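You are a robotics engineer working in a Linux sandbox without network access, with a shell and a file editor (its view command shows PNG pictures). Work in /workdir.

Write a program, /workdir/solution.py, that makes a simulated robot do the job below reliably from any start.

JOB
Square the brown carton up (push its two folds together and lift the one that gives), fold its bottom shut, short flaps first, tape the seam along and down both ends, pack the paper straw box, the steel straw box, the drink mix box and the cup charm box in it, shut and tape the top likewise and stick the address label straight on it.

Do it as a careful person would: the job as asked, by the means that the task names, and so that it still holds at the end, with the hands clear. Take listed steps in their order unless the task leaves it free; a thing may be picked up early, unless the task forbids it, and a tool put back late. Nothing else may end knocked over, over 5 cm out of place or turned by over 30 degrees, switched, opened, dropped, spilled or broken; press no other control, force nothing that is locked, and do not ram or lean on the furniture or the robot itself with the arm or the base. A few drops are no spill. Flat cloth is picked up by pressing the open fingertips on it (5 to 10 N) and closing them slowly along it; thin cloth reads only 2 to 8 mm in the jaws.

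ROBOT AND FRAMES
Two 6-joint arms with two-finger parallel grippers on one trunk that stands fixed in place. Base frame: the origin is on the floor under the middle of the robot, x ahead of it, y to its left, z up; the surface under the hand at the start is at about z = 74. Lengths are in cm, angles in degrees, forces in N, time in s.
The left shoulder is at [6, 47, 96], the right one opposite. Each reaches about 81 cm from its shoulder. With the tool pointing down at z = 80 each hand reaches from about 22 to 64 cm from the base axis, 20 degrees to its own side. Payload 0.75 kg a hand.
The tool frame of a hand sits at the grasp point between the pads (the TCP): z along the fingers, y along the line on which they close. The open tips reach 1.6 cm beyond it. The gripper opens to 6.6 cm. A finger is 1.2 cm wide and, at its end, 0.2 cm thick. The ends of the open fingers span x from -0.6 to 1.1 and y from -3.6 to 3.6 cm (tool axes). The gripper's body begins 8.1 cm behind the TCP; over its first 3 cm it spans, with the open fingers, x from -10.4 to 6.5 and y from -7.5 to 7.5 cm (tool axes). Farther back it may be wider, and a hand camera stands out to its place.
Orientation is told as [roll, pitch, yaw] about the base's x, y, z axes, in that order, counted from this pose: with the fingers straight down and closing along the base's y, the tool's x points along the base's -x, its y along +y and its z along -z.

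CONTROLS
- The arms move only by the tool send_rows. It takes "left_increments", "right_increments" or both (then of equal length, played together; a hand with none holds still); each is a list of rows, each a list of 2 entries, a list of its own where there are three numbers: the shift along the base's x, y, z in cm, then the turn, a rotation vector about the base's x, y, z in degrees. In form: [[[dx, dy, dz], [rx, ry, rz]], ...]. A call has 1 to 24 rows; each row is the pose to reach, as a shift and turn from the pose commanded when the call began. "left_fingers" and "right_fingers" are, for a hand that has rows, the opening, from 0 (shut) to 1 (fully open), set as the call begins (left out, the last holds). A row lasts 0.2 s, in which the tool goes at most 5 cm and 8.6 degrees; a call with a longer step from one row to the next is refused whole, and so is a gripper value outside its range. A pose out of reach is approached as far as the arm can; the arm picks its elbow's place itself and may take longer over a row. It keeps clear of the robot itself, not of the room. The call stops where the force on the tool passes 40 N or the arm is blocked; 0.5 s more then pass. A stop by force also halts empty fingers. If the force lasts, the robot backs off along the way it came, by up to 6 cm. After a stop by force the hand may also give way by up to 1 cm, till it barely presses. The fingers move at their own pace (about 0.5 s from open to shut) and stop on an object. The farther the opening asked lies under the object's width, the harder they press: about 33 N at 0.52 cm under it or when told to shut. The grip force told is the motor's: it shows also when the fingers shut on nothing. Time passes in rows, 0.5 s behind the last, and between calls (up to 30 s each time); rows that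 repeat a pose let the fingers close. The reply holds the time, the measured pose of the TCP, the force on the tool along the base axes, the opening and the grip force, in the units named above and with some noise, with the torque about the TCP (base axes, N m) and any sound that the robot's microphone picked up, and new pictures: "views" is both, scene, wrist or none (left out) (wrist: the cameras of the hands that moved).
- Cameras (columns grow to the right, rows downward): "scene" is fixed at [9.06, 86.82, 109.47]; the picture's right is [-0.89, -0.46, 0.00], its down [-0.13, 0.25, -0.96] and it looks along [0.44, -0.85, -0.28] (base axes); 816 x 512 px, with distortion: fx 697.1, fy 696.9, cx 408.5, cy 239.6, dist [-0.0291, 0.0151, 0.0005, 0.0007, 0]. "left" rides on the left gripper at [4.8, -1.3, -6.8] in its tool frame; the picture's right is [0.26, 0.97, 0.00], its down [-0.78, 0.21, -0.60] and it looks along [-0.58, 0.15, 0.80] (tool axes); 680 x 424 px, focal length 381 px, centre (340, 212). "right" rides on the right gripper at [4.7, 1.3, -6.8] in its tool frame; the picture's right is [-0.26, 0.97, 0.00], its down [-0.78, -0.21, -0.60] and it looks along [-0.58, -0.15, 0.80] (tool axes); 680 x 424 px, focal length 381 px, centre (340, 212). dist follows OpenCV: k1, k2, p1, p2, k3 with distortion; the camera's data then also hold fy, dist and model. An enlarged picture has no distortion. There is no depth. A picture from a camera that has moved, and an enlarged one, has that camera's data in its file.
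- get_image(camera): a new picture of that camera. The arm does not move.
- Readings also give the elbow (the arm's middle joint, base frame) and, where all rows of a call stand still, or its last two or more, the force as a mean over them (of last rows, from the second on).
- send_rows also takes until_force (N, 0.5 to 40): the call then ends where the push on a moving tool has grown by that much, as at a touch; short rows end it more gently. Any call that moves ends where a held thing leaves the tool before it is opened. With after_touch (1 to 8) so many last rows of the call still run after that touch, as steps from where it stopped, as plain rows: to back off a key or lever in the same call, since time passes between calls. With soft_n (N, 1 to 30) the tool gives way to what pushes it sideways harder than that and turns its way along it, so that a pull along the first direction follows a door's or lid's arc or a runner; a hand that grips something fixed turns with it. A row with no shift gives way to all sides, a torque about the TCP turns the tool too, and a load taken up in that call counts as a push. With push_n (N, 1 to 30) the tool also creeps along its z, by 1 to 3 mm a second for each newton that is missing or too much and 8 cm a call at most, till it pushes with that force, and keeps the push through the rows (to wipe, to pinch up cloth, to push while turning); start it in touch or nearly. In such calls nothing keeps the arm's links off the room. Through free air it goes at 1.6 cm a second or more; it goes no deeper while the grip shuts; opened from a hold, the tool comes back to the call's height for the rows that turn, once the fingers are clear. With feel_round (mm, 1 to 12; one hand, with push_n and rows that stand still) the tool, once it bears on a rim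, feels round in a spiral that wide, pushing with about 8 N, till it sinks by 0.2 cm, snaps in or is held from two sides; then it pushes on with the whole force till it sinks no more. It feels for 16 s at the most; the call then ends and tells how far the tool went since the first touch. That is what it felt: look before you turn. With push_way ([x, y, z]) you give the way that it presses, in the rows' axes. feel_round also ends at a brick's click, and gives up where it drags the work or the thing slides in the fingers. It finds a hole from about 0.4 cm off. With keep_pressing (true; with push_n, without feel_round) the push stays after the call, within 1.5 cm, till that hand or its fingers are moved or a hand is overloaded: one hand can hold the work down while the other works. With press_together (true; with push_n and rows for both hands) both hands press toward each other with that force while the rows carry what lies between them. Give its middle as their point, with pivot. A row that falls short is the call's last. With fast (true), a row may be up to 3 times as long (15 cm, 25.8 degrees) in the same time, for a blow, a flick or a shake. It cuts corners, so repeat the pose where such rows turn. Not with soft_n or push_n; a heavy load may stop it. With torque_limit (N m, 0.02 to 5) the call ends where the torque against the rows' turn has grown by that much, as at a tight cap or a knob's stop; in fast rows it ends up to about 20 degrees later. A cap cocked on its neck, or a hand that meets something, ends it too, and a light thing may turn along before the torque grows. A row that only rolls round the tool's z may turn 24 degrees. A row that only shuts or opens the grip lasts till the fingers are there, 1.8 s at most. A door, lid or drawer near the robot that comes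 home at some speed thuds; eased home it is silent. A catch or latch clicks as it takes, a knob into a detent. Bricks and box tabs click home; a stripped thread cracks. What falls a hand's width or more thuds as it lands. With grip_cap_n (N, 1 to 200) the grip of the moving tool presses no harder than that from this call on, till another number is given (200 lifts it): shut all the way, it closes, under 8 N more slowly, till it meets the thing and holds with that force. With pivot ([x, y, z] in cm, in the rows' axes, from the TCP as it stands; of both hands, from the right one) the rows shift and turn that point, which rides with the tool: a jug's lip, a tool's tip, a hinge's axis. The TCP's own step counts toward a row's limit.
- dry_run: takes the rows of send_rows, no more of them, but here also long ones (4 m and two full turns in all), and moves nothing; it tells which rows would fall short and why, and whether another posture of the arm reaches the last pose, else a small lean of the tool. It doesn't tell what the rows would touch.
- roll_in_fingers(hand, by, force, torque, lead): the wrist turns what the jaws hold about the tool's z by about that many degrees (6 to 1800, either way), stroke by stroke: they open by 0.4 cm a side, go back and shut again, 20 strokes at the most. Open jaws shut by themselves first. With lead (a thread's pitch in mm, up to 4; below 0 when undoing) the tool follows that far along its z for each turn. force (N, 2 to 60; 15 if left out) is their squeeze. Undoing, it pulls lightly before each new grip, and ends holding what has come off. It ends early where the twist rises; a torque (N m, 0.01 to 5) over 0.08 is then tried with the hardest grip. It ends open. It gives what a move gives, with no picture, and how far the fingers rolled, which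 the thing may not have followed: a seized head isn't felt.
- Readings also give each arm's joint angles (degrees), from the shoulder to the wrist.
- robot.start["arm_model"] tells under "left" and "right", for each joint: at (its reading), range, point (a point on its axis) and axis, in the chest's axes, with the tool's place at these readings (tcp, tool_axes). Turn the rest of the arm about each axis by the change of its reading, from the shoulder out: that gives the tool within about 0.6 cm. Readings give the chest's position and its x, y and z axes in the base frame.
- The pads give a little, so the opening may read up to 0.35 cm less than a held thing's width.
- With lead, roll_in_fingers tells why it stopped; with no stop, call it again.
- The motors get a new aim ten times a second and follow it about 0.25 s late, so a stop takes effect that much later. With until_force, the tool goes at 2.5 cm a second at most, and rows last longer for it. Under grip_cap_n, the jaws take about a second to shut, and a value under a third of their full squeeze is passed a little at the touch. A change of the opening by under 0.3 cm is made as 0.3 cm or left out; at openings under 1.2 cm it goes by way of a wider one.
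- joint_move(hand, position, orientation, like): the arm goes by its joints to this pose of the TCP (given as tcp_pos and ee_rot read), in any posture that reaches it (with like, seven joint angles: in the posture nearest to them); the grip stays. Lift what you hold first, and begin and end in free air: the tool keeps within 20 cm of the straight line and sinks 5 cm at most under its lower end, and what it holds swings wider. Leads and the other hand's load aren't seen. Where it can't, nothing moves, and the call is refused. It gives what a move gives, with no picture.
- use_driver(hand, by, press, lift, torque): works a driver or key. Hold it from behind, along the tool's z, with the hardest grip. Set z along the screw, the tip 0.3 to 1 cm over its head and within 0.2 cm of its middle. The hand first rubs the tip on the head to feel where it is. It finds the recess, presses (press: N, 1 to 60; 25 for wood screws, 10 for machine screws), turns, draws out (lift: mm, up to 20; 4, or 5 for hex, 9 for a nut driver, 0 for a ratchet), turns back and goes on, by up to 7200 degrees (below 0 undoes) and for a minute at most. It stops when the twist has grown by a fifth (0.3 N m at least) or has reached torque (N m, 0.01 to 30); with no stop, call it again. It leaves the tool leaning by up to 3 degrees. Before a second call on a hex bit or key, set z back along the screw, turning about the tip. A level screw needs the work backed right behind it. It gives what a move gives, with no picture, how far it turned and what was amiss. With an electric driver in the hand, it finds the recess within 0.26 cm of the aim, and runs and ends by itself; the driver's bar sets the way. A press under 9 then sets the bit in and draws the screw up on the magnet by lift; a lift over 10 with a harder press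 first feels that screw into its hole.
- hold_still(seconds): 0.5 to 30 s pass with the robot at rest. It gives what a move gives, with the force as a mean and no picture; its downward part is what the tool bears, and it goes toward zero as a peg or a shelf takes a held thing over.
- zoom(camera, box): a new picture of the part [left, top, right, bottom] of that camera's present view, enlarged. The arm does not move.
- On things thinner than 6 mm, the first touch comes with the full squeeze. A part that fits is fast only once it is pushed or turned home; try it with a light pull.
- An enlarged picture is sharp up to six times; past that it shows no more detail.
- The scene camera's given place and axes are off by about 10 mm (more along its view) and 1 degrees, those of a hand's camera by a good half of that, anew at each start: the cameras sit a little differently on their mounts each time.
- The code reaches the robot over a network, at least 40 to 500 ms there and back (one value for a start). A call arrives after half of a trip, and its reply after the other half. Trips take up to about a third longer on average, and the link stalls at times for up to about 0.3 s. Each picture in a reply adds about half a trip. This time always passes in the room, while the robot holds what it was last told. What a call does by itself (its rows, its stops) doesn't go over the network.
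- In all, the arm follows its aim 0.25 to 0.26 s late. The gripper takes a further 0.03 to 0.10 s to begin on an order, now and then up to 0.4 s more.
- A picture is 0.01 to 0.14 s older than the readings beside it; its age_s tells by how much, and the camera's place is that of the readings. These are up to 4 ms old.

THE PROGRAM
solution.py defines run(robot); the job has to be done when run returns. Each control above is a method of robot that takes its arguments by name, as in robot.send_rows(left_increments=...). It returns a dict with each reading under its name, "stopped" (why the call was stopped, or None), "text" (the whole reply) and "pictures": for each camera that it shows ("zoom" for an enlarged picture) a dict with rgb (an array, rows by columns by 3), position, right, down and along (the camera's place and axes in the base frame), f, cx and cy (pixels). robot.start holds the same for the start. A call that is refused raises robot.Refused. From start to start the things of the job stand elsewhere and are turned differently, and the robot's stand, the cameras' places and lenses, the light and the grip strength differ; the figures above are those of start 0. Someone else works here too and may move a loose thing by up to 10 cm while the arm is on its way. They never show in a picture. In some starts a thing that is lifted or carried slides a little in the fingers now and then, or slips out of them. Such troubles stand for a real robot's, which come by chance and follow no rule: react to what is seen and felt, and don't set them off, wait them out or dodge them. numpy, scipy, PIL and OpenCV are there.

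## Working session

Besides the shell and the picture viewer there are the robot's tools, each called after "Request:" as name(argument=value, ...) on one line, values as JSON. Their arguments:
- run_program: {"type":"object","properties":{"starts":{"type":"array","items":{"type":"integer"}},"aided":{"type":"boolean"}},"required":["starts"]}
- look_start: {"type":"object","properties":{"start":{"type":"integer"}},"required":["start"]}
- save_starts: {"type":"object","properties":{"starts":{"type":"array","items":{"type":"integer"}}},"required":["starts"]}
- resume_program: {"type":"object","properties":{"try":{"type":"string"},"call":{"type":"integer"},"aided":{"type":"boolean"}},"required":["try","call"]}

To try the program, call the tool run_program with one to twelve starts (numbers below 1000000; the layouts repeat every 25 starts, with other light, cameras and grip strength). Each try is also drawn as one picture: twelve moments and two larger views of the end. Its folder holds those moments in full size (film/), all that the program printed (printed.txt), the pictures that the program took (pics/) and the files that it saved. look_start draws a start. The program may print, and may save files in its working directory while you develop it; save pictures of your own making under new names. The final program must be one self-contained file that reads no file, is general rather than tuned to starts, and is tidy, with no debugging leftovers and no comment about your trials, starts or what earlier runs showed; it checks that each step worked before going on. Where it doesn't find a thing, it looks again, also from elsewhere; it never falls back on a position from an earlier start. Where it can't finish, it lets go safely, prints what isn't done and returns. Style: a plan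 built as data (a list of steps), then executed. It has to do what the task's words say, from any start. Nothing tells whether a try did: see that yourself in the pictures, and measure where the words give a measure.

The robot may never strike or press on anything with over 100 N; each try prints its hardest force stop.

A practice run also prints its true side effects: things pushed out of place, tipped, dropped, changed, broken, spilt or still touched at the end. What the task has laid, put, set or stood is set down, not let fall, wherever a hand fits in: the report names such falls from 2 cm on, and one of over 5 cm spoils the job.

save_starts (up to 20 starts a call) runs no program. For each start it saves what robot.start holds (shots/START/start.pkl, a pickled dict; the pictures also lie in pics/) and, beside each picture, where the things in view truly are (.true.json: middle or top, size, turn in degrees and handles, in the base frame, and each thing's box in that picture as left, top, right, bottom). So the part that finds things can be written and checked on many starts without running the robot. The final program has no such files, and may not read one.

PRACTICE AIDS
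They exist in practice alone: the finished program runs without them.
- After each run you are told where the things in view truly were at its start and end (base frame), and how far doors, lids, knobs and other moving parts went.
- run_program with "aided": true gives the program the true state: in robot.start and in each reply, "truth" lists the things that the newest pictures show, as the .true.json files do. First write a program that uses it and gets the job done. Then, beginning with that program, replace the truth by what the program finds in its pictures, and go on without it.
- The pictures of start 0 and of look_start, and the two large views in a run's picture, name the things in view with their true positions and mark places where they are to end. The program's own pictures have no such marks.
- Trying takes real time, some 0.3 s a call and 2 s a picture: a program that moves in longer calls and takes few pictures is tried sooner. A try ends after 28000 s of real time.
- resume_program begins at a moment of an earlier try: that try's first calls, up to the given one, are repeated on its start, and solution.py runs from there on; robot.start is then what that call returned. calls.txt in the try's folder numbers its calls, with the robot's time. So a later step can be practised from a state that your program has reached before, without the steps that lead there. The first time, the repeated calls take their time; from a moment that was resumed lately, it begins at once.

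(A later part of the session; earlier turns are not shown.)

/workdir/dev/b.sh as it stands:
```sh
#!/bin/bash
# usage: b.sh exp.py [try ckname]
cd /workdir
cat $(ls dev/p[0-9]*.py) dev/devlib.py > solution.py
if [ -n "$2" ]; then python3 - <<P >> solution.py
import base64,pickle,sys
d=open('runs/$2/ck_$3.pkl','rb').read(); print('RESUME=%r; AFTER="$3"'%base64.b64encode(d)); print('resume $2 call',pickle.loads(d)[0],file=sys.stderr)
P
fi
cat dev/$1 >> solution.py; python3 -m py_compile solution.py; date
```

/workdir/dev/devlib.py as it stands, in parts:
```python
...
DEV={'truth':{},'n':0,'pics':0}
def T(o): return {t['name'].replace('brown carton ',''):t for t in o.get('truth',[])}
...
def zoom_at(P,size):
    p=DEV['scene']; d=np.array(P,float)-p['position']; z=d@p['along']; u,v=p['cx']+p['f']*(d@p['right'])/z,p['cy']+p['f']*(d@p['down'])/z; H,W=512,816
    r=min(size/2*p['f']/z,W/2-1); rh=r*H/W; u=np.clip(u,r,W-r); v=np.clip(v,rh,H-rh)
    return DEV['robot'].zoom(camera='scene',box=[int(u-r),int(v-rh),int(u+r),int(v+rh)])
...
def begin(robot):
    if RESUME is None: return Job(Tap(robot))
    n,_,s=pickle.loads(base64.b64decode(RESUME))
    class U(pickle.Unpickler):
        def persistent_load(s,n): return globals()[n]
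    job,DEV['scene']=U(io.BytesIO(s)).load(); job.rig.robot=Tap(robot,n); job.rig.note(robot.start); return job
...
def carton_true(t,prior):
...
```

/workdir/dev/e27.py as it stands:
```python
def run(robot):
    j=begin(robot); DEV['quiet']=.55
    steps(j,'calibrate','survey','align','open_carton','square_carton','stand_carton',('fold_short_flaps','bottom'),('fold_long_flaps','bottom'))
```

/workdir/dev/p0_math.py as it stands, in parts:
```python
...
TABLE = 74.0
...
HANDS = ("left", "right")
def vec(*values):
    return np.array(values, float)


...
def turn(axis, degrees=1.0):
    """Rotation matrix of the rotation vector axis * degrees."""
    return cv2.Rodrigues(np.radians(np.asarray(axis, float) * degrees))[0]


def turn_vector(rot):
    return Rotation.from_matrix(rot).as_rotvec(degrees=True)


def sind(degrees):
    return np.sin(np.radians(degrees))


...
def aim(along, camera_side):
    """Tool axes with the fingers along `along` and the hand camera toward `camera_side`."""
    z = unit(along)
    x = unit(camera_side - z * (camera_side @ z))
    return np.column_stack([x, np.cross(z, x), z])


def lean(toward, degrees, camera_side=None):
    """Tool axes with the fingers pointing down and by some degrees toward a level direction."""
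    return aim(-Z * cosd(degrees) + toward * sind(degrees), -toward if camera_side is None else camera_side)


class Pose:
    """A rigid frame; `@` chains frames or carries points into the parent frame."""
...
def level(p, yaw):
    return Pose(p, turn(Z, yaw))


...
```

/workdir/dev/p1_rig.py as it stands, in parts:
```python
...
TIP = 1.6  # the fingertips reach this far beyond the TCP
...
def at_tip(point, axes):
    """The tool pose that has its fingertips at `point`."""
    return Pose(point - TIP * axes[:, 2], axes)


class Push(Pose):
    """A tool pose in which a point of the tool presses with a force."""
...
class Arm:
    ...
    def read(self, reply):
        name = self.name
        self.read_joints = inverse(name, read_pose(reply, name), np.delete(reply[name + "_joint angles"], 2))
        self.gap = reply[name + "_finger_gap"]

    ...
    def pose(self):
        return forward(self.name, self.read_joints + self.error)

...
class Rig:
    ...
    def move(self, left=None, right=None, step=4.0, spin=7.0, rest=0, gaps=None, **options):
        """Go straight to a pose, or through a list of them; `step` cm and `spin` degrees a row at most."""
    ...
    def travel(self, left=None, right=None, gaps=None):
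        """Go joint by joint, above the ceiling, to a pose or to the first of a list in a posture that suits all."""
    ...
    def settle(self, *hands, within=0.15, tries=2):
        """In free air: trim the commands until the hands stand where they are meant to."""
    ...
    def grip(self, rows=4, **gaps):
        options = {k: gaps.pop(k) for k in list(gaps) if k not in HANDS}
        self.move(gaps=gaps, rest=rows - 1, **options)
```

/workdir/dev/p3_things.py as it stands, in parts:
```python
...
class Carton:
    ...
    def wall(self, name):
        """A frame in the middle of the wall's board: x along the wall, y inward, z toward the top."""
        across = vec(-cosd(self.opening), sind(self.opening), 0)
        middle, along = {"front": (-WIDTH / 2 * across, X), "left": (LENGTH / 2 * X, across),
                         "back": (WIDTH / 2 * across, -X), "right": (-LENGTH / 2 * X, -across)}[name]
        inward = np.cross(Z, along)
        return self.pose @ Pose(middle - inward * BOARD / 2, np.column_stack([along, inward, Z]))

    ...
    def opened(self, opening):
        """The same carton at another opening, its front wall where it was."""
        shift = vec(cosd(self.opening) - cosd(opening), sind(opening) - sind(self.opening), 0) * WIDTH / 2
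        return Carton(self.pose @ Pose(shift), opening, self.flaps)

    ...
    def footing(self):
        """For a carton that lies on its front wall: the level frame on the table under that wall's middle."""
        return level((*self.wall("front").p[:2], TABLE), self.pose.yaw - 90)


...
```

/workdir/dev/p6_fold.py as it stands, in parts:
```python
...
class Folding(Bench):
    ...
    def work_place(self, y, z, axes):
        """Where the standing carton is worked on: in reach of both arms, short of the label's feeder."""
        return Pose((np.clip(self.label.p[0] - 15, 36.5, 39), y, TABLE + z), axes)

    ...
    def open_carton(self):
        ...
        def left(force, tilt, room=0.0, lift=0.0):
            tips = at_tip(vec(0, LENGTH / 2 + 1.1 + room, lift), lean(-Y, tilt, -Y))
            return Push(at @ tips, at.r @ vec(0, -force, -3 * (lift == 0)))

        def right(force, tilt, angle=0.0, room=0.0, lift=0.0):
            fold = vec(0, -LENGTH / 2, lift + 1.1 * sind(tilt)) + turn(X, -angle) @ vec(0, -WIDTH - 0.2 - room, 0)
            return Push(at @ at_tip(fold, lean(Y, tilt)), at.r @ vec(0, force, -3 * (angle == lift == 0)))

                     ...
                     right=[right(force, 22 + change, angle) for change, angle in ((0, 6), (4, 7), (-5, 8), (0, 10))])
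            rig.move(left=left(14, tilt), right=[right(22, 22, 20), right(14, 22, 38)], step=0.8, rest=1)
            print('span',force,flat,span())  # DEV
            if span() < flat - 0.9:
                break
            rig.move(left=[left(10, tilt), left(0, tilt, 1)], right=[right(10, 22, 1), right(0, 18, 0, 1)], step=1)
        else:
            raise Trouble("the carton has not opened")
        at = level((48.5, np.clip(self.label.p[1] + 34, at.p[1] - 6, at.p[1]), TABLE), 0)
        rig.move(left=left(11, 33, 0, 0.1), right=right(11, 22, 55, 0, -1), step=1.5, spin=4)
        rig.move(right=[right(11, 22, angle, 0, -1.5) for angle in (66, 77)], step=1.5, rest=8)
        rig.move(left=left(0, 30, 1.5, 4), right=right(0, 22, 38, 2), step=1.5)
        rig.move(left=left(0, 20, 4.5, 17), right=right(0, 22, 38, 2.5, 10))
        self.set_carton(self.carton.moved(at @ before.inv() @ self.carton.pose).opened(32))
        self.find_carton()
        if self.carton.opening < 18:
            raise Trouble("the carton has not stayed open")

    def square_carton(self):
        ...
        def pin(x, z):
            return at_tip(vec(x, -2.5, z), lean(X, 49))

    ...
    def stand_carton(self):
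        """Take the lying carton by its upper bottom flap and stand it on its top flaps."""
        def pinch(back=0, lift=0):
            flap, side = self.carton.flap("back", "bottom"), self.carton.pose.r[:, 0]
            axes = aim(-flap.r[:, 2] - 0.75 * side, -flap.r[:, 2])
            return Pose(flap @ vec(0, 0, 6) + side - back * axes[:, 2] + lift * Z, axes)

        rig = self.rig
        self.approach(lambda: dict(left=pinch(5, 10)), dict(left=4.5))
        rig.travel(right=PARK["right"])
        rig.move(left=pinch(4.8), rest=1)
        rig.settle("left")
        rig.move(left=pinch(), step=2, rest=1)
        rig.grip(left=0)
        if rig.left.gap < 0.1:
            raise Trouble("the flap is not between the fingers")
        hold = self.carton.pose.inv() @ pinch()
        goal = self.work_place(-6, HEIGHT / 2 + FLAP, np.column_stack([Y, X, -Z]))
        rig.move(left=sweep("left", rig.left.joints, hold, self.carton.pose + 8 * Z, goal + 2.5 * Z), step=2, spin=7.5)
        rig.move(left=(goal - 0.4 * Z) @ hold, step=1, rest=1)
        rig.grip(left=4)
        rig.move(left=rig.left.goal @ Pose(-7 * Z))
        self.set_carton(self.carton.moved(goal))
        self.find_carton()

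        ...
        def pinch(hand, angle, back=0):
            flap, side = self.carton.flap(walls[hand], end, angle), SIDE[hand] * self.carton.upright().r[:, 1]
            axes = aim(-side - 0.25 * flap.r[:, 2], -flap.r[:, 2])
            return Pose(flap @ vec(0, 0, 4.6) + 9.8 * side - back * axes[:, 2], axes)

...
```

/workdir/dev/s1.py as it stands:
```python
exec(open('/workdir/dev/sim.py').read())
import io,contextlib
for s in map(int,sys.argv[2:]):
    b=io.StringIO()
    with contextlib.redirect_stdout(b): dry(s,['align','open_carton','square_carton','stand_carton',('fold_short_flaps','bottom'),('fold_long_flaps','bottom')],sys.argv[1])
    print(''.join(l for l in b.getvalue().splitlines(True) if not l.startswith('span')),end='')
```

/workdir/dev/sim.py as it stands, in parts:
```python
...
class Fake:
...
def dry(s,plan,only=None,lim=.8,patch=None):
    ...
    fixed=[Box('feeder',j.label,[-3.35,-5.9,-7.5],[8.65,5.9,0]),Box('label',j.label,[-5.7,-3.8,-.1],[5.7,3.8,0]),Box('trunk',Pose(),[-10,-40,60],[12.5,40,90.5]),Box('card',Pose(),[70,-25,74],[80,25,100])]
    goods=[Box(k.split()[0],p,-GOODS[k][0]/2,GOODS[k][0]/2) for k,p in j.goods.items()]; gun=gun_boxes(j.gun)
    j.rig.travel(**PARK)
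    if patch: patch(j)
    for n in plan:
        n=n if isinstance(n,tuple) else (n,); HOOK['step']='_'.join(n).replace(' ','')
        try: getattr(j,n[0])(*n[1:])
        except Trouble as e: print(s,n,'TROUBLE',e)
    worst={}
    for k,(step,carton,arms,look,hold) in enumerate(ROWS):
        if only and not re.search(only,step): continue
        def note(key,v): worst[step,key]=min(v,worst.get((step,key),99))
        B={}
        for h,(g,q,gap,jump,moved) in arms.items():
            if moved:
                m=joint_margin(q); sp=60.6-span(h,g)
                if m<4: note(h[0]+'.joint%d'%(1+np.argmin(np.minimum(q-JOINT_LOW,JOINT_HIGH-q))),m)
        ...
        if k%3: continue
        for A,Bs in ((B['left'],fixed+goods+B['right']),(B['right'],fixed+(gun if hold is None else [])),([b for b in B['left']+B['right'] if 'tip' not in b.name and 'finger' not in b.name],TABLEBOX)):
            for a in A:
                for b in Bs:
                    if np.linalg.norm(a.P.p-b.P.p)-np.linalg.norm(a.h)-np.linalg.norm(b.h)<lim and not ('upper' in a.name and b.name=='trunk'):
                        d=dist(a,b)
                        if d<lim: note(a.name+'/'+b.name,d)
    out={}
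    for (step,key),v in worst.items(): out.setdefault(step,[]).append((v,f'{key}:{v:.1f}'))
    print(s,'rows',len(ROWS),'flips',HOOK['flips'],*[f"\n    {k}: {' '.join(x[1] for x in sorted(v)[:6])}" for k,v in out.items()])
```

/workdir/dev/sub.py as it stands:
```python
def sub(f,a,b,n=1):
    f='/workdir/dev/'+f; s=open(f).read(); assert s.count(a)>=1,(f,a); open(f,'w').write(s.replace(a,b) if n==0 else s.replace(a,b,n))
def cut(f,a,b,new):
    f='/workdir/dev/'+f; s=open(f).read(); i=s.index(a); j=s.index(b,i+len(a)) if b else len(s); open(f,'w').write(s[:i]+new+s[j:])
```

```bash
cd /workdir && python3 - <<'E'
exec(open('/workdir/dev/sub.py').read())
f='p6_fold.py'
sub(f,'np.clip(self.label.p[1] + 34, at.p[1] - 6, at.p[1])','min(at.p[1], max(self.label.p[1] + 35, 6))')
sub(f,'left(11, 33, 0, 0.1)','left(11, 30, 0, 0.1)')
sub(f,'(66, 77)','(65, 74)')
sub(f,'left(0, 30, 1.5, 4)','left(0, 27, 1.5, 4)')
sub(f,'.opened(32)','.opened(30)')
sub(f,'at_tip(vec(x, -2.5, z), lean(X, 49))','at_tip(vec(x, -2.2, z), lean(turn(Z, -9) @ X, 49))')
sub('sim.py',"def note(key,v): worst[step,key]=min(v,worst.get((step,key),99))","def note(key,v):\n            if v<worst.get((step,key),99): worst[step,key]=v; WHEN[step,key]=k-FIRST.setdefault(step,k)\n        FIRST.setdefault(step,k)")
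sub('sim.py',"    worst={}","    worst={}; WHEN={}; FIRST={}")
sub('sim.py',"f'{key}:{v:.1f}'","f'{key}:{v:.1f}@{WHEN[step,key]}'")
E
python3 dev/s1.py 'open|square|stand' 6 9 12 17
```

```text
6 rows 759 flips ['stand_carton:l', 'fold_long_flaps_bottom:r'] 
    open_carton: l.finger/drink:0.3@37 
    square_carton: r.reach:0.7@62 r.finger/feeder:0.7@33 l.wrist/trunk:0.7@93 r.joint2:1.4@62 
    stand_carton: l.wrist/trunk:-0.3@34 l.reach:0.4@64
9 rows 777 flips ['fold_long_flaps_bottom:r'] 
    open_carton: l.finger/drink:-0.4@84 
    stand_carton: l.wrist/trunk:-0.3@55 l.fore/trunk:0.6@55
12 rows 786 flips ['fold_long_flaps_bottom:r'] 
    open_carton: l.finger/drink:-0.5@84 l.finger/cup:0.3@84 
    stand_carton: l.wrist/trunk:-0.2@53 l.reach:0.4@92 l.fore/trunk:0.4@53
17 rows 771 flips ['fold_long_flaps_bottom:r'] 
    open_carton: l.finger/drink:0.8@84 
    stand_carton: l.wrist/trunk:-0.2@56 l.reach:0.8@95
```

```bash
cd /workdir && python3 - <<'E'
exec(open('/workdir/dev/sub.py').read())
f='p6_fold.py'
sub(f,'left(0, 27, 1.5, 4)','left(0, 24, 0.3, 4)')
sub(f,'left(0, 20, 4.5, 17)','left(0, 20, 3.5, 17)')
sub(f,'''        def pinch(back=0, lift=0):
            flap, side = self.carton.flap("back", "bottom"), self.carton.pose.r[:, 0]
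            axes = aim(-flap.r[:, 2] - 0.75 * side, -flap.r[:, 2])
            return Pose(flap @ vec(0, 0, 6) + side - back * axes[:, 2] + lift * Z, axes)
''','''        def pinch(back=0, lift=0, dip=0.25):
            flap, side = self.carton.flap("back", "bottom"), self.carton.pose.r[:, 0]
            axes = aim(-flap.r[:, 2] - 0.8 * side - dip * Z, -flap.r[:, 2] - dip * Z)
            return Pose(flap @ vec(0, 0, 6) + side - back * axes[:, 2] + lift * Z, axes)
''')
sub(f,'left=pinch(4.8), rest=1','left=pinch(4.2), rest=1')
sub(f,'''        rig.move(left=pinch(), step=2, rest=1)
        rig.grip(left=0)''','''        rig.move(left=[pinch(), pinch(dip=0)], step=2, rest=1)
        rig.grip(left=0)''')
sub(f,'@ pinch()','@ pinch(dip=0)')
sub(f,'self.work_place(-6,','self.work_place(-5,')
E
python3 dev/s1.py 'open|stand|fold' 6 9 12;  dev/b.sh e27.py 065_start6 align
```

```text
6 rows 752 flips ['stand_carton:l', 'fold_long_flaps_bottom:r'] 
    open_carton: l.finger/drink:0.3@37 
    stand_carton: l.wrist/trunk:0.3@34
9 rows 747 flips ['stand_carton:l', 'fold_long_flaps_bottom:r'] 
    open_carton: l.finger/drink:-0.4@84 
    stand_carton: l.wrist/trunk:0.3@28
12 rows 776 flips ['fold_long_flaps_bottom:r'] 
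    open_carton: l.finger/drink:-0.5@84 l.finger/cup:0.3@84
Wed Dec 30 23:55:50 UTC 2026resume 065_start6 call 72
```

Request:
resume_program(try="065_start6", call=72, aided=true)

```text
start 6: the program ran to its end; ended at 219 s after 26 calls; force stops 0; side effects: none; picture: runs/068_start6/film.png
truly, at the start (base frame, cm): brown carton middle [46.4, 9.2, 74.2], turned -80.0 degrees; paper straw box middle [45.8, 50.0, 76.0], turned -7.0 degrees; brown carton inside top [42.3, 8.4, 81.3], turned -80.0 degrees; steel straw box middle [44.9, 42.8, 75.6], turned -7.0 degrees; drink mix box middle [49.2, 34.8, 76.2], turned -7.0 degrees; cup charm box middle [38.9, 36.1, 75.9], turned -7.0 degrees; address label middle [54.4, -22.0, 81.5], turned -90.0 degrees; red tape gun middle [44.9, -39.5, 76.9], turned 5.0 degrees; white goods tray middle [44.9, 42.7, 74.6], turned -97.0 degrees; brown carton left bottom flap middle [37.9, 11.2, 74.8], turned to 0.0 degrees (shut 90.0, open 0.0); brown carton left wall middle [45.8, 12.6, 74.8], turned to 2.0 degrees (shut 90.0, open 0.0); brown carton front bottom flap middle [38.2, 7.7, 74.2], turned to 0.0 degrees (shut 90.0, open 0.0); brown carton left top flap middle [53.7, 14.0, 74.8], turned to 0.0 degrees (shut 90.0, open 0.0); brown carton front top flap middle [54.7, 10.6, 74.2], turned to 0.0 degrees (shut 90.0, open 0.0)
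truly, at the end (base frame, cm): brown carton middle [42.4, 15.6, 74.2], turned -89.0 degrees; paper straw box middle [45.8, 50.0, 76.0], turned -7.0 degrees; brown carton inside top [38.2, 15.6, 81.3], turned -89.0 degrees; steel straw box middle [44.9, 42.8, 75.6], turned -7.0 degrees; drink mix box middle [49.2, 34.8, 76.2], turned -7.0 degrees; cup charm box middle [38.9, 36.1, 75.9], turned -7.0 degrees; address label middle [54.4, -22.0, 81.5], turned -90.0 degrees; brown carton left wall middle [42.3, 19.1, 74.8], turned to 2.0 degrees (shut 90.0, open 0.0); brown carton right wall middle [42.6, -1.9, 74.4], turned to 2.0 degrees (shut 90.0, open 0.0); brown carton right bottom flap middle [34.7, -2.0, 74.4], turned to -0.1 degrees (shut 90.0, open 0.0); brown carton left bottom flap middle [34.3, 19.0, 74.8], turned to 0.1 degrees (shut 90.0, open 0.0); brown carton back wall middle [42.6, 1.6, 75.1], turned to 178.0 degrees (shut 90.0, open 0.0); brown carton left top flap middle [50.3, 19.3, 74.8], turned to 0.0 degrees (shut 90.0, open 0.0); brown carton back bottom flap middle [34.2, 1.5, 75.0], turned to 0.5 degrees (shut 90.0, open 0.0); brown carton front bottom flap middle [34.0, 15.5, 74.2], turned to 0.3 degrees (shut 90.0, open 0.0); white goods tray middle [44.9, 42.7, 74.6], turned -97.0 degrees
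truly, parts that move: brown carton left bottom flap turns from 90 (shut) to 0 (open) degrees: 0 at the start, 0 to 0.4 on the way, 0.1 at the end; brown carton left wall turns from 90 (shut) to 0 (open) degrees: 2 at the start, 2 to 2 on the way, 2 at the end; brown carton front bottom flap turns from 90 (shut) to 0 (open) degrees: 0 at the start, 0 to 0.3 on the way, 0.3 at the end; brown carton left top flap turns from 90 (shut) to 0 (open) degrees: 0 at the start, 0 to 0 on the way, 0 at the end; brown carton front top flap turns from 90 (shut) to 0 (open) degrees: 0 at the start, 0 to 0.4 on the way, 0.4 at the end; brown carton back bottom flap turns from 90 (shut) to 0 (open) degrees: 0 at the start, 0 to 0.5 on the way, 0.5 at the end; brown carton back wall turns from 90 (shut) to 0 (open) degrees: 178 at the start, 178 to 178 on the way, 178 at the end; brown carton back top flap turns from 90 (shut) to 0 (open) degrees: 0 at the start, 0 to 0 on the way, 0 at the end
== open_carton
span 30 36.0088995357652 35.942067668416314
span 33 36.162264077086505 35.96573626033845
span 33 36.11439760149023 35.9194805345316
span 35 36.133458548244064 35.942210389409034
TROUBLE the carton has not opened
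  true end #98 p=[42.5  8.6 74.6] yaw=91 ez=-0.00 o=2
```

```bash
cd /workdir; cat dev/e28.py dev/e29.py
```

```text
def run(robot):
    j=begin(robot); rig=j.rig; at=j.carton.footing(); S={}
    def hand(s,F,tilt,room,z):
        rev=tilt<0; tilt=abs(tilt); to=-s*Y
        y=(10.5 if s>0 else -24.5)+s*(room+(1.1 if rev else .3))
        return Push(at@at_tip(vec(0,y,z+(0 if rev else 1.1*sind(tilt))),lean(to,tilt,to if rev else -to)),to*F-4*Z*(z==0))
    both=lambda F,room,zl=0,zr=0: dict(left=hand(1,F,tl,room,zl),right=hand(-1,F,tr,room,zr))
    def show():
        S['c']=c=carton_true(T(zoom_at(j.carton.pose.p,55)),j.carton); W=c.wall('front')
        return ' %.1f/%.1f'%(c.opening,np.degrees(np.arcsin(-W.r[2,0])))
    tl,tr=8,22; rig.travel(**both(0,2,12,12),gaps=dict(left=5.3,right=5.3)); x0=at.p[0]
    for F in (18,26):
      for tl0,tr0 in ((3,20),(8,22),(13,20),(17,22),(8,12)):
        tl,tr=tl0,tr0; s=f'{F} {tl} {tr}:'
        rig.move(**both(0,2,1,1),rest=1); rig.settle(*HANDS)
        rig.move(**both(0,1),step=1.5); rig.move(**both(F,0),step=1,rest=1)
        rig.move(**both(F,0,0,1.5),step=.5,rest=1); s+=show()
        for tr in (30,24,18,12,6):
            if S['c'].opening>4: break
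            rig.move(**both(F,0,0,1.5),spin=1.2,rest=1); s+=f' r{tr}'+show()
        tr=tr0; rig.move(**both(F,0,0,1.5),spin=2)
        for tl in (0,8,14,20):
            if S['c'].opening>4: break
            rig.move(**both(F,0,0,1.5),spin=1.2,rest=1); s+=f' l{tl}'+show()
        rig.move(**both(F,0),step=.5,rest=1); rig.move(**both(0,0)); rig.move(**both(0,2,.3,.3),rest=1)
        f=S['c'].footing(); at=level((f.p[0],f.p[1]-.15,TABLE),0); print(s)
        if abs(f.yaw)>6: print('moved'); return
def run(robot):
    j=begin(robot); rig=j.rig; a=rig.left
    for name,axes in (('level',aim(vec(1,-1,0),-X)),('lean45',lean(unit((1,-.7,0)),45)),('down',lean(X,10))):
        for y in (-5,10,25):
            s=f'{name} y={y}:'
            for z in (86,90,94,98,104,112):
                xs=range(26,5,-2); P=[Pose(vec(x,y,z)+HAND_LENGTH*axes[:,2],axes) for x in xs]
                if P[0].p[2]<70: continue
                o=robot.dry_run(left_increments=[[(c.p-a.sent.p).tolist(),turn_vector(c.r@a.sent.r.T).tolist()] for c in P])
                m=re.search(r'rows? (\d+)',o['text']); s+=f" z{z}:{xs[int(m.group(1))-1] if m else '-'}"
                if (y,z)==(10,90): txt=o['text']
            print(s)
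    print(txt[:500])
```

```bash
cd /workdir; grep -l "def both\|both=lambda F" runs/*/solution.py | head; for d in runs/05[5-9]* runs/06[0-4]*; do echo "## $d"; grep -E "^[0-9]+ [0-9-]+ [0-9-]+:|^span|squeeze" $d/printed.txt | cut -c1-220 | head -14; done
```

```text
runs/055_start0/solution.py
runs/055_start20/solution.py
runs/056_start0/solution.py
runs/057_start20/solution.py
runs/057_start6/solution.py
runs/058_start20/solution.py
runs/059_start20/solution.py
runs/060_start20/solution.py
runs/061_start20/solution.py
runs/062_start20/solution.py
## runs/055_start0
## runs/055_start20
## runs/056_start0
## runs/057_start20
## runs/057_start6
## runs/058_start20
## runs/059_start20
## runs/060_start20
## runs/061_start20
## runs/062_start20
18 3 20: 2.0/2.6 r30 2.0/3.5 r24 2.0/3.4 r18 2.0/3.4 r12 2.0/3.0 r6 2.0/2.7 l0 2.0/3.0 l8 2.0/3.0 l14 2.0/3.0 l20 2.0/2.7
18 8 22: 2.0/2.9 r30 2.0/-0.1 r24 2.0/-0.1 r18 2.0/-0.1 r12 2.0/-0.1 r6 2.0/-0.1 l0 2.0/-0.1 l8 2.0/-0.1 l14 2.0/-0.1 l20 2.0/-0.1
18 13 20: 2.0/2.9 r30 2.0/4.0 r24 2.0/3.7 r18 2.0/3.7 r12 2.0/3.0 r6 2.0/2.8 l0 2.0/3.1 l8 2.0/3.1 l14 2.0/3.2 l20 2.0/3.2
18 17 22: 2.0/3.4 r30 2.0/4.5 r24 2.0/3.7 r18 2.0/3.7 r12 2.0/3.4 r6 2.0/3.0 l0 2.0/3.3 l8 2.1/3.4 l14 2.1/3.4 l20 2.1/3.2
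18 8 12: 2.0/2.5 r30 2.0/3.8 r24 2.0/3.7 r18 2.0/3.9 r12 2.0/3.3 r6 2.0/3.0 l0 2.0/3.4 l8 2.0/3.5 l14 2.0/3.7 l20 2.1/3.2
26 3 20: 2.0/2.7 r30 2.0/3.2 r24 2.1/3.1 r18 2.1/3.3 r12 2.1/2.7 r6 2.1/2.4 l0 8.9/0.1
26 8 22: 9.7/0.1
26 13 20: 2.0/2.0 r30 8.6/0.3
26 17 22: 7.5/-0.1
26 8 12: 2.0/2.7 r30 2.0/4.2 r24 2.0/3.9 r18 2.0/4.2 r12 2.0/3.6 r6 2.0/3.3 l0 2.0/3.7 l8 2.0/3.6 l14 2.1/3.5 l20 2.1/3.5
## runs/063_start6
## runs/063_start9
span 30 35.2218857074881 32.94551982992912
## runs/064_start0
```

```bash
cd /workdir && cat > dev/e30.py <<'E'
def run(robot):
    j=begin(robot); rig=j.rig; at=j.carton.footing(); S={}
    def hand(s,F,tilt,room,z,press):
        rev=tilt<0; tilt=abs(tilt); to=-s*Y
        y=(10.5 if s>0 else -24.5)+s*(room+(1.1 if rev else .1))
        return Push(at@at_tip(vec(0,y,z+1.1*sind(tilt)*(not rev)),lean(to,tilt,to if rev else -to)),to*F-3*Z*press)
    def both(F,room,up=0,upl=0): return dict(left=hand(1,F,tl,room,zl+upl,zl==0 and not upl),right=hand(-1,F,tr,room,zr+up,zr==0 and not up))
    def show():
        S['c']=c=carton_true(T(zoom_at(j.carton.pose.p,55)),j.carton); W=c.wall('front')
        return ' %.1f/%.1f'%(c.opening,np.degrees(np.arcsin(-W.r[2,0])))
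    def low(a): return min((a.pose@vec(x,0,TIP))[2] for x in (-.1,1.1))-TABLE
    tl,tr,zl,zr=-12,22,0,0; rig.travel(**both(0,2,12,12),gaps=dict(left=5.3,right=5.3))
    for tl,zl,tr,zr in TRIALS:
        s=f'L{tl},{zl} R{tr},{zr}:'
        if S.get('tl',-1)*tl<0: rig.move(left=rig.left.goal+12*Z); rig.travel(left=both(0,2,12,12)['left'])
        S['tl']=tl
        rig.move(**both(0,1.5,.6,.6),rest=1); rig.settle(*HANDS)
        rig.move(**both(0,1.2),step=1.5,rest=1); rig.move(**both(0,-.6),step=.7); rig.move(**both(14,-.6),step=1,rest=1)
        s+=' z %.2f %.2f'%(low(rig.left),low(rig.right))
        for F in (16,21,26,31):
            rig.move(**both(F,-.6,2),step=.5,rest=3); s+=f' F{F}'+show()
            if S['c'].opening>4: break
        s+=' f %.0f %.0f'%(DEV['robot'].hold_still(seconds=.5)['left_contact_force'][1],DEV['last']['right_contact_force'][1])
        rig.move(**both(14,-.6),step=.7); rig.move(**both(0,0)); rig.move(**both(0,1.5,.3,.3),rest=1)
        f=S['c'].footing(); at=level((f.p[0],np.clip(f.p[1],at.p[1]-1,at.p[1]+1),TABLE),0); print(s)
        if abs(f.yaw)>6: print('moved'); return
TRIALS=[(-12,0,22,0),(-12,0,28,0),(-12,0,34,0),(-12,0,40,0),(-12,0,28,.3),(-12,.3,22,0),(-12,.3,28,0),(-12,.3,34,0),(-20,0,28,0),(-20,.3,28,0),
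        (22,0,22,0),(22,0,28,0),(22,0,34,0),(27,0,28,0),(17,0,28,0)]
E
dev/b.sh e30.py 065_start6 align
```

```text
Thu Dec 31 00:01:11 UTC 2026resume 065_start6 call 72
```

Request:
resume_program(try="065_start6", call=72, aided=true)

```text
start 6: the program ran to its end; ended at 303 s after 137 calls; force stops 0; side effects: parcel back bottom is still touched; picture: runs/069_start6/film.png
truly, at the start (base frame, cm): brown carton middle [46.4, 9.2, 74.2], turned -80.0 degrees; paper straw box middle [45.8, 50.0, 76.0], turned -7.0 degrees; brown carton inside top [42.3, 8.4, 81.3], turned -80.0 degrees; steel straw box middle [44.9, 42.8, 75.6], turned -7.0 degrees; drink mix box middle [49.2, 34.8, 76.2], turned -7.0 degrees; cup charm box middle [38.9, 36.1, 75.9], turned -7.0 degrees; address label middle [54.4, -22.0, 81.5], turned -90.0 degrees; red tape gun middle [44.9, -39.5, 76.9], turned 5.0 degrees; white goods tray middle [44.9, 42.7, 74.6], turned -97.0 degrees; brown carton left bottom flap middle [37.9, 11.2, 74.8], turned to 0.0 degrees (shut 90.0, open 0.0); brown carton left wall middle [45.8, 12.6, 74.8], turned to 2.0 degrees (shut 90.0, open 0.0); brown carton front bottom flap middle [38.2, 7.7, 74.2], turned to 0.0 degrees (shut 90.0, open 0.0); brown carton left top flap middle [53.7, 14.0, 74.8], turned to 0.0 degrees (shut 90.0, open 0.0); brown carton front top flap middle [54.7, 10.6, 74.2], turned to 0.0 degrees (shut 90.0, open 0.0)
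truly, at the end (base frame, cm): brown carton middle [38.3, 5.4, 74.5], turned -75.0 degrees; paper straw box middle [45.8, 50.0, 76.0], turned -7.0 degrees; brown carton inside top [34.3, 4.0, 81.7], turned -75.0 degrees; steel straw box middle [44.9, 42.8, 75.6], turned -7.0 degrees; drink mix box middle [49.2, 34.8, 76.2], turned -7.0 degrees; cup charm box middle [38.9, 36.1, 75.9], turned -7.0 degrees; address label middle [54.4, -22.0, 81.5], turned -90.0 degrees; brown carton right wall middle [42.9, -11.5, 74.2], turned to 2.0 degrees (shut 90.0, open 0.0); brown carton back wall middle [42.0, -8.1, 74.9], turned to 178.0 degrees (shut 90.0, open 0.0); brown carton back bottom flap middle [33.9, -10.3, 74.9], turned to 0.4 degrees (shut 90.0, open 0.0); brown carton back top flap middle [50.1, -5.9, 74.9], turned to 0.0 degrees (shut 90.0, open 0.0); brown carton left top flap middle [45.1, 10.8, 75.3], turned to 0.0 degrees (shut 90.0, open 0.0); brown carton left wall middle [37.4, 8.7, 75.3], turned to 2.0 degrees (shut 90.0, open 0.0); label feeder middle [57.0, -22.0, 77.7], turned -90.0 degrees; brown carton front top flap middle [46.4, 7.6, 74.6], turned to 0.1 degrees (shut 90.0, open 0.0); white goods tray middle [44.9, 42.7, 74.6], turned -97.0 degrees
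truly, parts that move: brown carton left bottom flap turns from 90 (shut) to 0 (open) degrees: 0 at the start, 0 to 0.4 on the way, 0.3 at the end; brown carton left wall turns from 90 (shut) to 0 (open) degrees: 2 at the start, 2 to 12.5 on the way, 2 at the end; brown carton front bottom flap turns from 90 (shut) to 0 (open) degrees: 0 at the start, 0 to 0 on the way, 0 at the end; brown carton left top flap turns from 90 (shut) to 0 (open) degrees: 0 at the start, 0 to 0 on the way, 0 at the end; brown carton front top flap turns from 90 (shut) to 0 (open) degrees: 0 at the start, 0 to 0.1 on the way, 0.1 at the end; brown carton right bottom flap turns from 90 (shut) to 0 (open) degrees: -0.1 at the start, -0.1 to 0.1 on the way, 0.1 at the end; brown carton back bottom flap turns from 90 (shut) to 0 (open) degrees: 0.4 at the start, 0.4 to 0.4 on the way, 0.4 at the end; brown carton right wall turns from 90 (shut) to 0 (open) degrees: 2 at the start, 2 to 12.5 on the way, 2 at the end
L-12,0 R22,0: z 0.12 0.09 F16 11.3/0.2 f 13 -9
L-12,0 R28,0: z 0.06 -0.21 F16 4.4/2.8 f 19 -4
L-12,0 R34,0: z 0.05 -0.23 F16 6.6/1.8 f 14 -3
L-12,0 R40,0: z 0.09 -0.16 F16 2.8/3.8 F21 12.3/0.0 f 17 -7
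L-12,0 R28,0.3: z 0.05 0.37 F16 2.0/-0.0 F21 2.0/0.0 F26 2.0/0.0 F31 2.0/0.0 f 1 2
L-12,0.3 R22,0: z 0.42 0.57 F16 2.0/0.0 F21 2.0/0.0 F26 2.0/0.0 F31 2.0/0.0 f 2 0
L-12,0.3 R28,0: z 0.54 0.58 F16 2.0/0.0 F21 2.0/0.0 F26 2.0/0.0 F31 2.0/0.0 f 1 2
L-12,0.3 R34,0: z 0.68 0.59 F16 2.0/0.0 F21 2.0/0.0 F26 2.0/0.0 F31 2.0/0.0 f 2 1
L-20,0 R28,0: z 0.10 0.58 F16 2.0/0.0 F21 2.0/0.0 F26 2.0/0.0 F31 2.0/0.0 f 4 -0
moved
```

```bash
cd /workdir && cat > dev/e30.py <<'E'
def run(robot):
    j=begin(robot); rig=j.rig; at=j.carton.footing(); S={}; x0,y0=at.p[:2]
    def hand(s,F,tilt,room,z,press):
        rev=tilt<0; tilt=abs(tilt); to=-s*Y
        y=(10.5 if s>0 else -24.5)+s*(room+(1.1 if rev else .1))
        return Push(at@at_tip(vec(0,y,z+1.1*sind(tilt)*(not rev)),lean(to,tilt,to if rev else -to)),to*F-7*Z*press)
    def both(F,room,up=0,upl=0): return dict(left=hand(1,F,tl,room,upl,not upl),right=hand(-1,F,tr,room,up,not up))
    def show():
        S['c']=c=carton_true(T(zoom_at(j.carton.pose.p,55)),j.carton); W=c.wall('front')
        return ' %.1f/%.1f'%(c.opening,np.degrees(np.arcsin(-W.r[2,0])))
    def low(a): return min((a.pose@vec(x,0,TIP))[2] for x in (-.1,1.1))-TABLE
    def span(): return np.linalg.norm(rig.left.pose @ (TIP * Z) - rig.right.pose @ (TIP * Z))
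    tl,tr=-12,22; rig.travel(**both(0,2,12,12),gaps=dict(left=5.3,right=5.3))
    for tl,tr in TRIALS:
        s=f'L{tl} R{tr}:'
        if S.get('tl',-1)*tl<0: rig.move(left=rig.left.goal+12*Z); rig.travel(left=both(0,2,12,12)['left'])
        S['tl']=tl
        rig.move(**both(0,1.5,.6,.6),rest=1); rig.settle(*HANDS)
        rig.move(**both(0,1.2),step=1.5,rest=1); rig.move(**both(0,-1),step=.7); rig.move(**both(10,-.6),step=1,rest=1)
        s+=' z %.2f %.2f sp %.1f'%(low(rig.left),low(rig.right),span())
        for F in (11,16,22,28):
            rig.move(**both(F,-.6,2.3),step=.5,rest=3); s+=f' F{F}'+show()
            if S['c'].opening>6 or span()<33.5: break
        s+=' er %.1f %.1f'%tuple(turn_vector(a.pose.r@a.goal.r.T)[0] for a in (rig.left,rig.right))
        rig.move(**both(10,-.6,.2),step=.7); rig.move(**both(0,0,.2,.2)); rig.move(**both(0,1.5,.3,.3),rest=1)
        f=S['c'].footing(); at=level((f.p[0],np.clip(f.p[1],y0-1,y0+1),TABLE),0); print(s)
        if abs(f.yaw)>6 or abs(f.p[1]-y0)>3: print('moved'); return
TRIALS=[(l,r) for l in (-12,-25,20,26) for r in (22,30,38,46)]
E
dev/b.sh e30.py 065_start6 align
```

```text
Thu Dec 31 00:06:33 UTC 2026resume 065_start6 call 72
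```

Request:
resume_program(try="065_start6", call=72, aided=true)

```text
start 6: the program crashed; ended at 182 s after 24 calls; force stops 1, the hardest at 40 N; side effects: none; picture: runs/070_start6/film.png
truly, at the start (base frame, cm): brown carton middle [46.4, 9.2, 74.2], turned -80.0 degrees; paper straw box middle [45.8, 50.0, 76.0], turned -7.0 degrees; brown carton inside top [42.3, 8.4, 81.3], turned -80.0 degrees; steel straw box middle [44.9, 42.8, 75.6], turned -7.0 degrees; drink mix box middle [49.2, 34.8, 76.2], turned -7.0 degrees; cup charm box middle [38.9, 36.1, 75.9], turned -7.0 degrees; address label middle [54.4, -22.0, 81.5], turned -90.0 degrees; red tape gun middle [44.9, -39.5, 76.9], turned 5.0 degrees; white goods tray middle [44.9, 42.7, 74.6], turned -97.0 degrees; brown carton left bottom flap middle [37.9, 11.2, 74.8], turned to 0.0 degrees (shut 90.0, open 0.0); brown carton left wall middle [45.8, 12.6, 74.8], turned to 2.0 degrees (shut 90.0, open 0.0); brown carton front bottom flap middle [38.2, 7.7, 74.2], turned to 0.0 degrees (shut 90.0, open 0.0); brown carton left top flap middle [53.7, 14.0, 74.8], turned to 0.0 degrees (shut 90.0, open 0.0); brown carton front top flap middle [54.7, 10.6, 74.2], turned to 0.0 degrees (shut 90.0, open 0.0)
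truly, at the end (base frame, cm): brown carton middle [41.2, 15.4, 74.2], turned -90.0 degrees; paper straw box middle [45.8, 50.0, 76.0], turned -7.0 degrees; brown carton inside top [37.0, 15.4, 81.4], turned -90.0 degrees; steel straw box middle [44.9, 42.8, 75.6], turned -7.0 degrees; drink mix box middle [49.2, 34.8, 76.2], turned -7.0 degrees; cup charm box middle [38.9, 36.1, 75.9], turned -7.0 degrees; address label middle [54.4, -22.0, 81.5], turned -90.0 degrees; brown carton right wall middle [41.2, -2.1, 74.4], turned to 2.0 degrees (shut 90.0, open 0.0); brown carton left wall middle [41.2, 19.0, 74.8], turned to 2.0 degrees (shut 90.0, open 0.0); brown carton left top flap middle [49.2, 19.0, 74.8], turned to 0.0 degrees (shut 90.0, open 0.0); brown carton back wall middle [41.2, 1.5, 75.1], turned to 178.0 degrees (shut 90.0, open 0.0); brown carton left bottom flap middle [33.2, 18.9, 74.8], turned to 0.4 degrees (shut 90.0, open 0.0); brown carton back top flap middle [49.6, 1.5, 75.1], turned to 0.0 degrees (shut 90.0, open 0.0); white goods tray middle [44.9, 42.7, 74.6], turned -97.0 degrees; brown carton front top flap middle [49.6, 15.5, 74.2], turned to -0.0 degrees (shut 90.0, open 0.0); brown carton back bottom flap middle [32.8, 1.4, 75.0], turned to 0.4 degrees (shut 90.0, open 0.0)
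truly, parts that move: brown carton left bottom flap turns from 90 (shut) to 0 (open) degrees: 0 at the start, 0 to 0.4 on the way, 0.4 at the end; brown carton left wall turns from 90 (shut) to 0 (open) degrees: 2 at the start, 2 to 2 on the way, 2 at the end; brown carton front bottom flap turns from 90 (shut) to 0 (open) degrees: 0 at the start, 0 to 0 on the way, -0 at the end; brown carton left top flap turns from 90 (shut) to 0 (open) degrees: 0 at the start, 0 to 0 on the way, 0 at the end; brown carton front top flap turns from 90 (shut) to 0 (open) degrees: 0 at the start, 0 to 0 on the way, -0 at the end; brown carton right bottom flap turns from 90 (shut) to 0 (open) degrees: -0.1 at the start, -0.1 to -0.1 on the way, -0.1 at the end; brown carton back bottom flap turns from 90 (shut) to 0 (open) degrees: 0.4 at the start, 0.4 to 0.4 on the way, 0.4 at the end; brown carton right wall turns from 90 (shut) to 0 (open) degrees: 2 at the start, 2 to 2 on the way, 2 at the end
L-12 R22: z 0.06 -0.25 sp 36.1 F11 2.0/5.1 F16 2.0/5.4 F22 2.0/5.4 F28 2.0/5.9 er -0.5 1.5
   >> #96 stopped in row 4 (left hand): the force on the tool passed its limit at 40 N (the readings are from after the stop); the commanded pose is now the measured one
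Traceback (most recent call last):
  File "solution.py", line 1297, in run
    rig.move(**both(0,1.2),step=1.5,rest=1); rig.move(**both(0,-1),step=.7); rig.move(**both(10,-.6),step=1,rest=1)
                                             ~~~~~~~~^^^^^^^^^^^^^^^^^^^^^^
  File "solution.py", line 345, in move
    raise Trouble(f"a move was stopped: {stopped}")
<run_path>.Trouble: a move was stopped: stopped in row 4 (left hand): the force on the tool passed its limit at 40 N (the readings are from after the stop); the commanded pose is now the measured one
```

```bash
cd /workdir && python3 - <<'E'
exec(open('/workdir/dev/sub.py').read())
f='e30.py'
sub(f,'-7*Z*press','-(2 if s>0 else 5)*Z*press')
s=open('dev/e30.py').read()
i=s.index("        rig.move(**both(0,1.2)"); k=s.index("        rig.move(**both(10,-.6,.2)")
s=s[:i]+"        try:\n"+''.join('    '+l for l in s[i:k].splitlines(True))+"        except Trouble: s+=' STOP '+str(DEV['last']['left_contact_force'])\n"+s[k:]
s=s.replace("for r in (22,30,38,46)]","for r in (27,33,39,46)]")
open('dev/e30.py','w').write(s)
E
dev/b.sh e30.py 065_start6 align
```

```text
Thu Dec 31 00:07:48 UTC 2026resume 065_start6 call 72
```

Request:
resume_program(try="065_start6", call=72, aided=true)

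```text
start 6: the program ran to its end; ended at 323 s after 150 calls; force stops 1, the hardest at 40 N; side effects: parcel back is still touched; picture: runs/071_start6/film.png
truly, at the start (base frame, cm): brown carton middle [46.4, 9.2, 74.2], turned -80.0 degrees; paper straw box middle [45.8, 50.0, 76.0], turned -7.0 degrees; brown carton inside top [42.3, 8.4, 81.3], turned -80.0 degrees; steel straw box middle [44.9, 42.8, 75.6], turned -7.0 degrees; drink mix box middle [49.2, 34.8, 76.2], turned -7.0 degrees; cup charm box middle [38.9, 36.1, 75.9], turned -7.0 degrees; address label middle [54.4, -22.0, 81.5], turned -90.0 degrees; red tape gun middle [44.9, -39.5, 76.9], turned 5.0 degrees; white goods tray middle [44.9, 42.7, 74.6], turned -97.0 degrees; brown carton left bottom flap middle [37.9, 11.2, 74.8], turned to 0.0 degrees (shut 90.0, open 0.0); brown carton left wall middle [45.8, 12.6, 74.8], turned to 2.0 degrees (shut 90.0, open 0.0); brown carton front bottom flap middle [38.2, 7.7, 74.2], turned to 0.0 degrees (shut 90.0, open 0.0); brown carton left top flap middle [53.7, 14.0, 74.8], turned to 0.0 degrees (shut 90.0, open 0.0); brown carton front top flap middle [54.7, 10.6, 74.2], turned to 0.0 degrees (shut 90.0, open 0.0)
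truly, at the end (base frame, cm): brown carton middle [41.8, 10.1, 74.5], turned -89.0 degrees; paper straw box middle [45.8, 50.0, 76.0], turned -7.0 degrees; brown carton inside top [37.6, 9.8, 81.7], turned -89.0 degrees; steel straw box middle [44.9, 42.8, 75.6], turned -7.0 degrees; drink mix box middle [49.2, 34.8, 76.2], turned -7.0 degrees; cup charm box middle [38.9, 36.1, 75.9], turned -7.0 degrees; address label middle [54.6, -21.8, 81.5], turned -94.0 degrees; brown carton right wall middle [42.0, -7.4, 74.2], turned to 2.0 degrees (shut 90.0, open 0.0); brown carton back wall middle [42.0, -3.9, 74.9], turned to 178.0 degrees (shut 90.0, open 0.0); brown carton right top flap middle [50.0, -7.3, 74.2], turned to 0.2 degrees (shut 90.0, open 0.0); brown carton back bottom flap middle [33.6, -4.0, 74.9], turned to 0.4 degrees (shut 90.0, open 0.0); brown carton back top flap middle [50.3, -3.8, 74.9], turned to 0.0 degrees (shut 90.0, open 0.0); brown carton left wall middle [41.7, 13.6, 75.3], turned to 2.0 degrees (shut 90.0, open 0.0); brown carton left bottom flap middle [33.7, 13.5, 75.3], turned to 0.4 degrees (shut 90.0, open 0.0); brown carton left top flap middle [49.7, 13.7, 75.3], turned to 0.0 degrees (shut 90.0, open 0.0); white goods tray middle [44.9, 42.7, 74.6], turned -97.0 degrees
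truly, parts that move: brown carton left bottom flap turns from 90 (shut) to 0 (open) degrees: 0 at the start, 0 to 0.4 on the way, 0.4 at the end; brown carton left wall turns from 90 (shut) to 0 (open) degrees: 2 at the start, 2 to 14.5 on the way, 2 at the end; brown carton front bottom flap turns from 90 (shut) to 0 (open) degrees: 0 at the start, 0 to 0.1 on the way, 0 at the end; brown carton left top flap turns from 90 (shut) to 0 (open) degrees: 0 at the start, 0 to 0 on the way, 0 at the end; brown carton front top flap turns from 90 (shut) to 0 (open) degrees: 0 at the start, 0 to 0.5 on the way, 0.4 at the end; brown carton right bottom flap turns from 90 (shut) to 0 (open) degrees: -0.1 at the start, -0.1 to -0 on the way, 0 at the end; brown carton back bottom flap turns from 90 (shut) to 0 (open) degrees: 0.4 at the start, 0.4 to 0.4 on the way, 0.4 at the end; brown carton right wall turns from 90 (shut) to 0 (open) degrees: 2 at the start, 2 to 14.5 on the way, 2 at the end
L-12 R27: z 0.09 -0.23 sp 36.1 F11 2.0/4.1 F16 3.0/3.7 F22 14.2/-0.1 er -0.6 1.2
L-12 R33: z 0.05 -0.27 sp 36.2 F11 2.0/4.1 F16 2.4/4.1 F22 6.0/2.8 F28 14.5/-0.0 er -0.9 1.2
   >> #111 stopped in row 4 (right hand): the force on the tool passed its limit at 40 N (the readings are from after the stop); the commanded pose is now the measured one
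L-12 R39: STOP [6.6, -4.4, 1.1]
L-12 R46: z 0.10 -0.28 sp 36.0 F11 2.0/4.4 F16 6.3/3.0 er -0.5 0.6
L-25 R27: z 0.09 -0.27 sp 36.1 F11 2.0/3.3 F16 2.0/3.4 F22 6.0/1.8 F28 13.4/-0.7 er -0.9 0.7
L-25 R33: z 0.10 -0.28 sp 36.0 F11 2.0/3.9 F16 2.0/4.1 F22 7.0/2.2 er -0.6 0.6
L-25 R39: z 0.10 -0.30 sp 36.0 F11 2.0/4.1 F16 2.3/4.2 F22 9.9/1.5 er -0.7 0.8
L-25 R46: z 0.11 -0.31 sp 36.0 F11 2.0/0.0 F16 2.0/0.0 F22 2.0/0.0 er -1.4 2.2
L20 R27: z 0.03 0.49 sp 33.9 F11 2.0/0.0 er -0.1 0.6
L20 R33: z 0.03 0.54 sp 33.3 F11 2.0/-1.8 er -0.7 0.5
L20 R39: z 0.06 0.52 sp 33.6 F11 2.0/-0.0 er -0.8 0.5
moved
```

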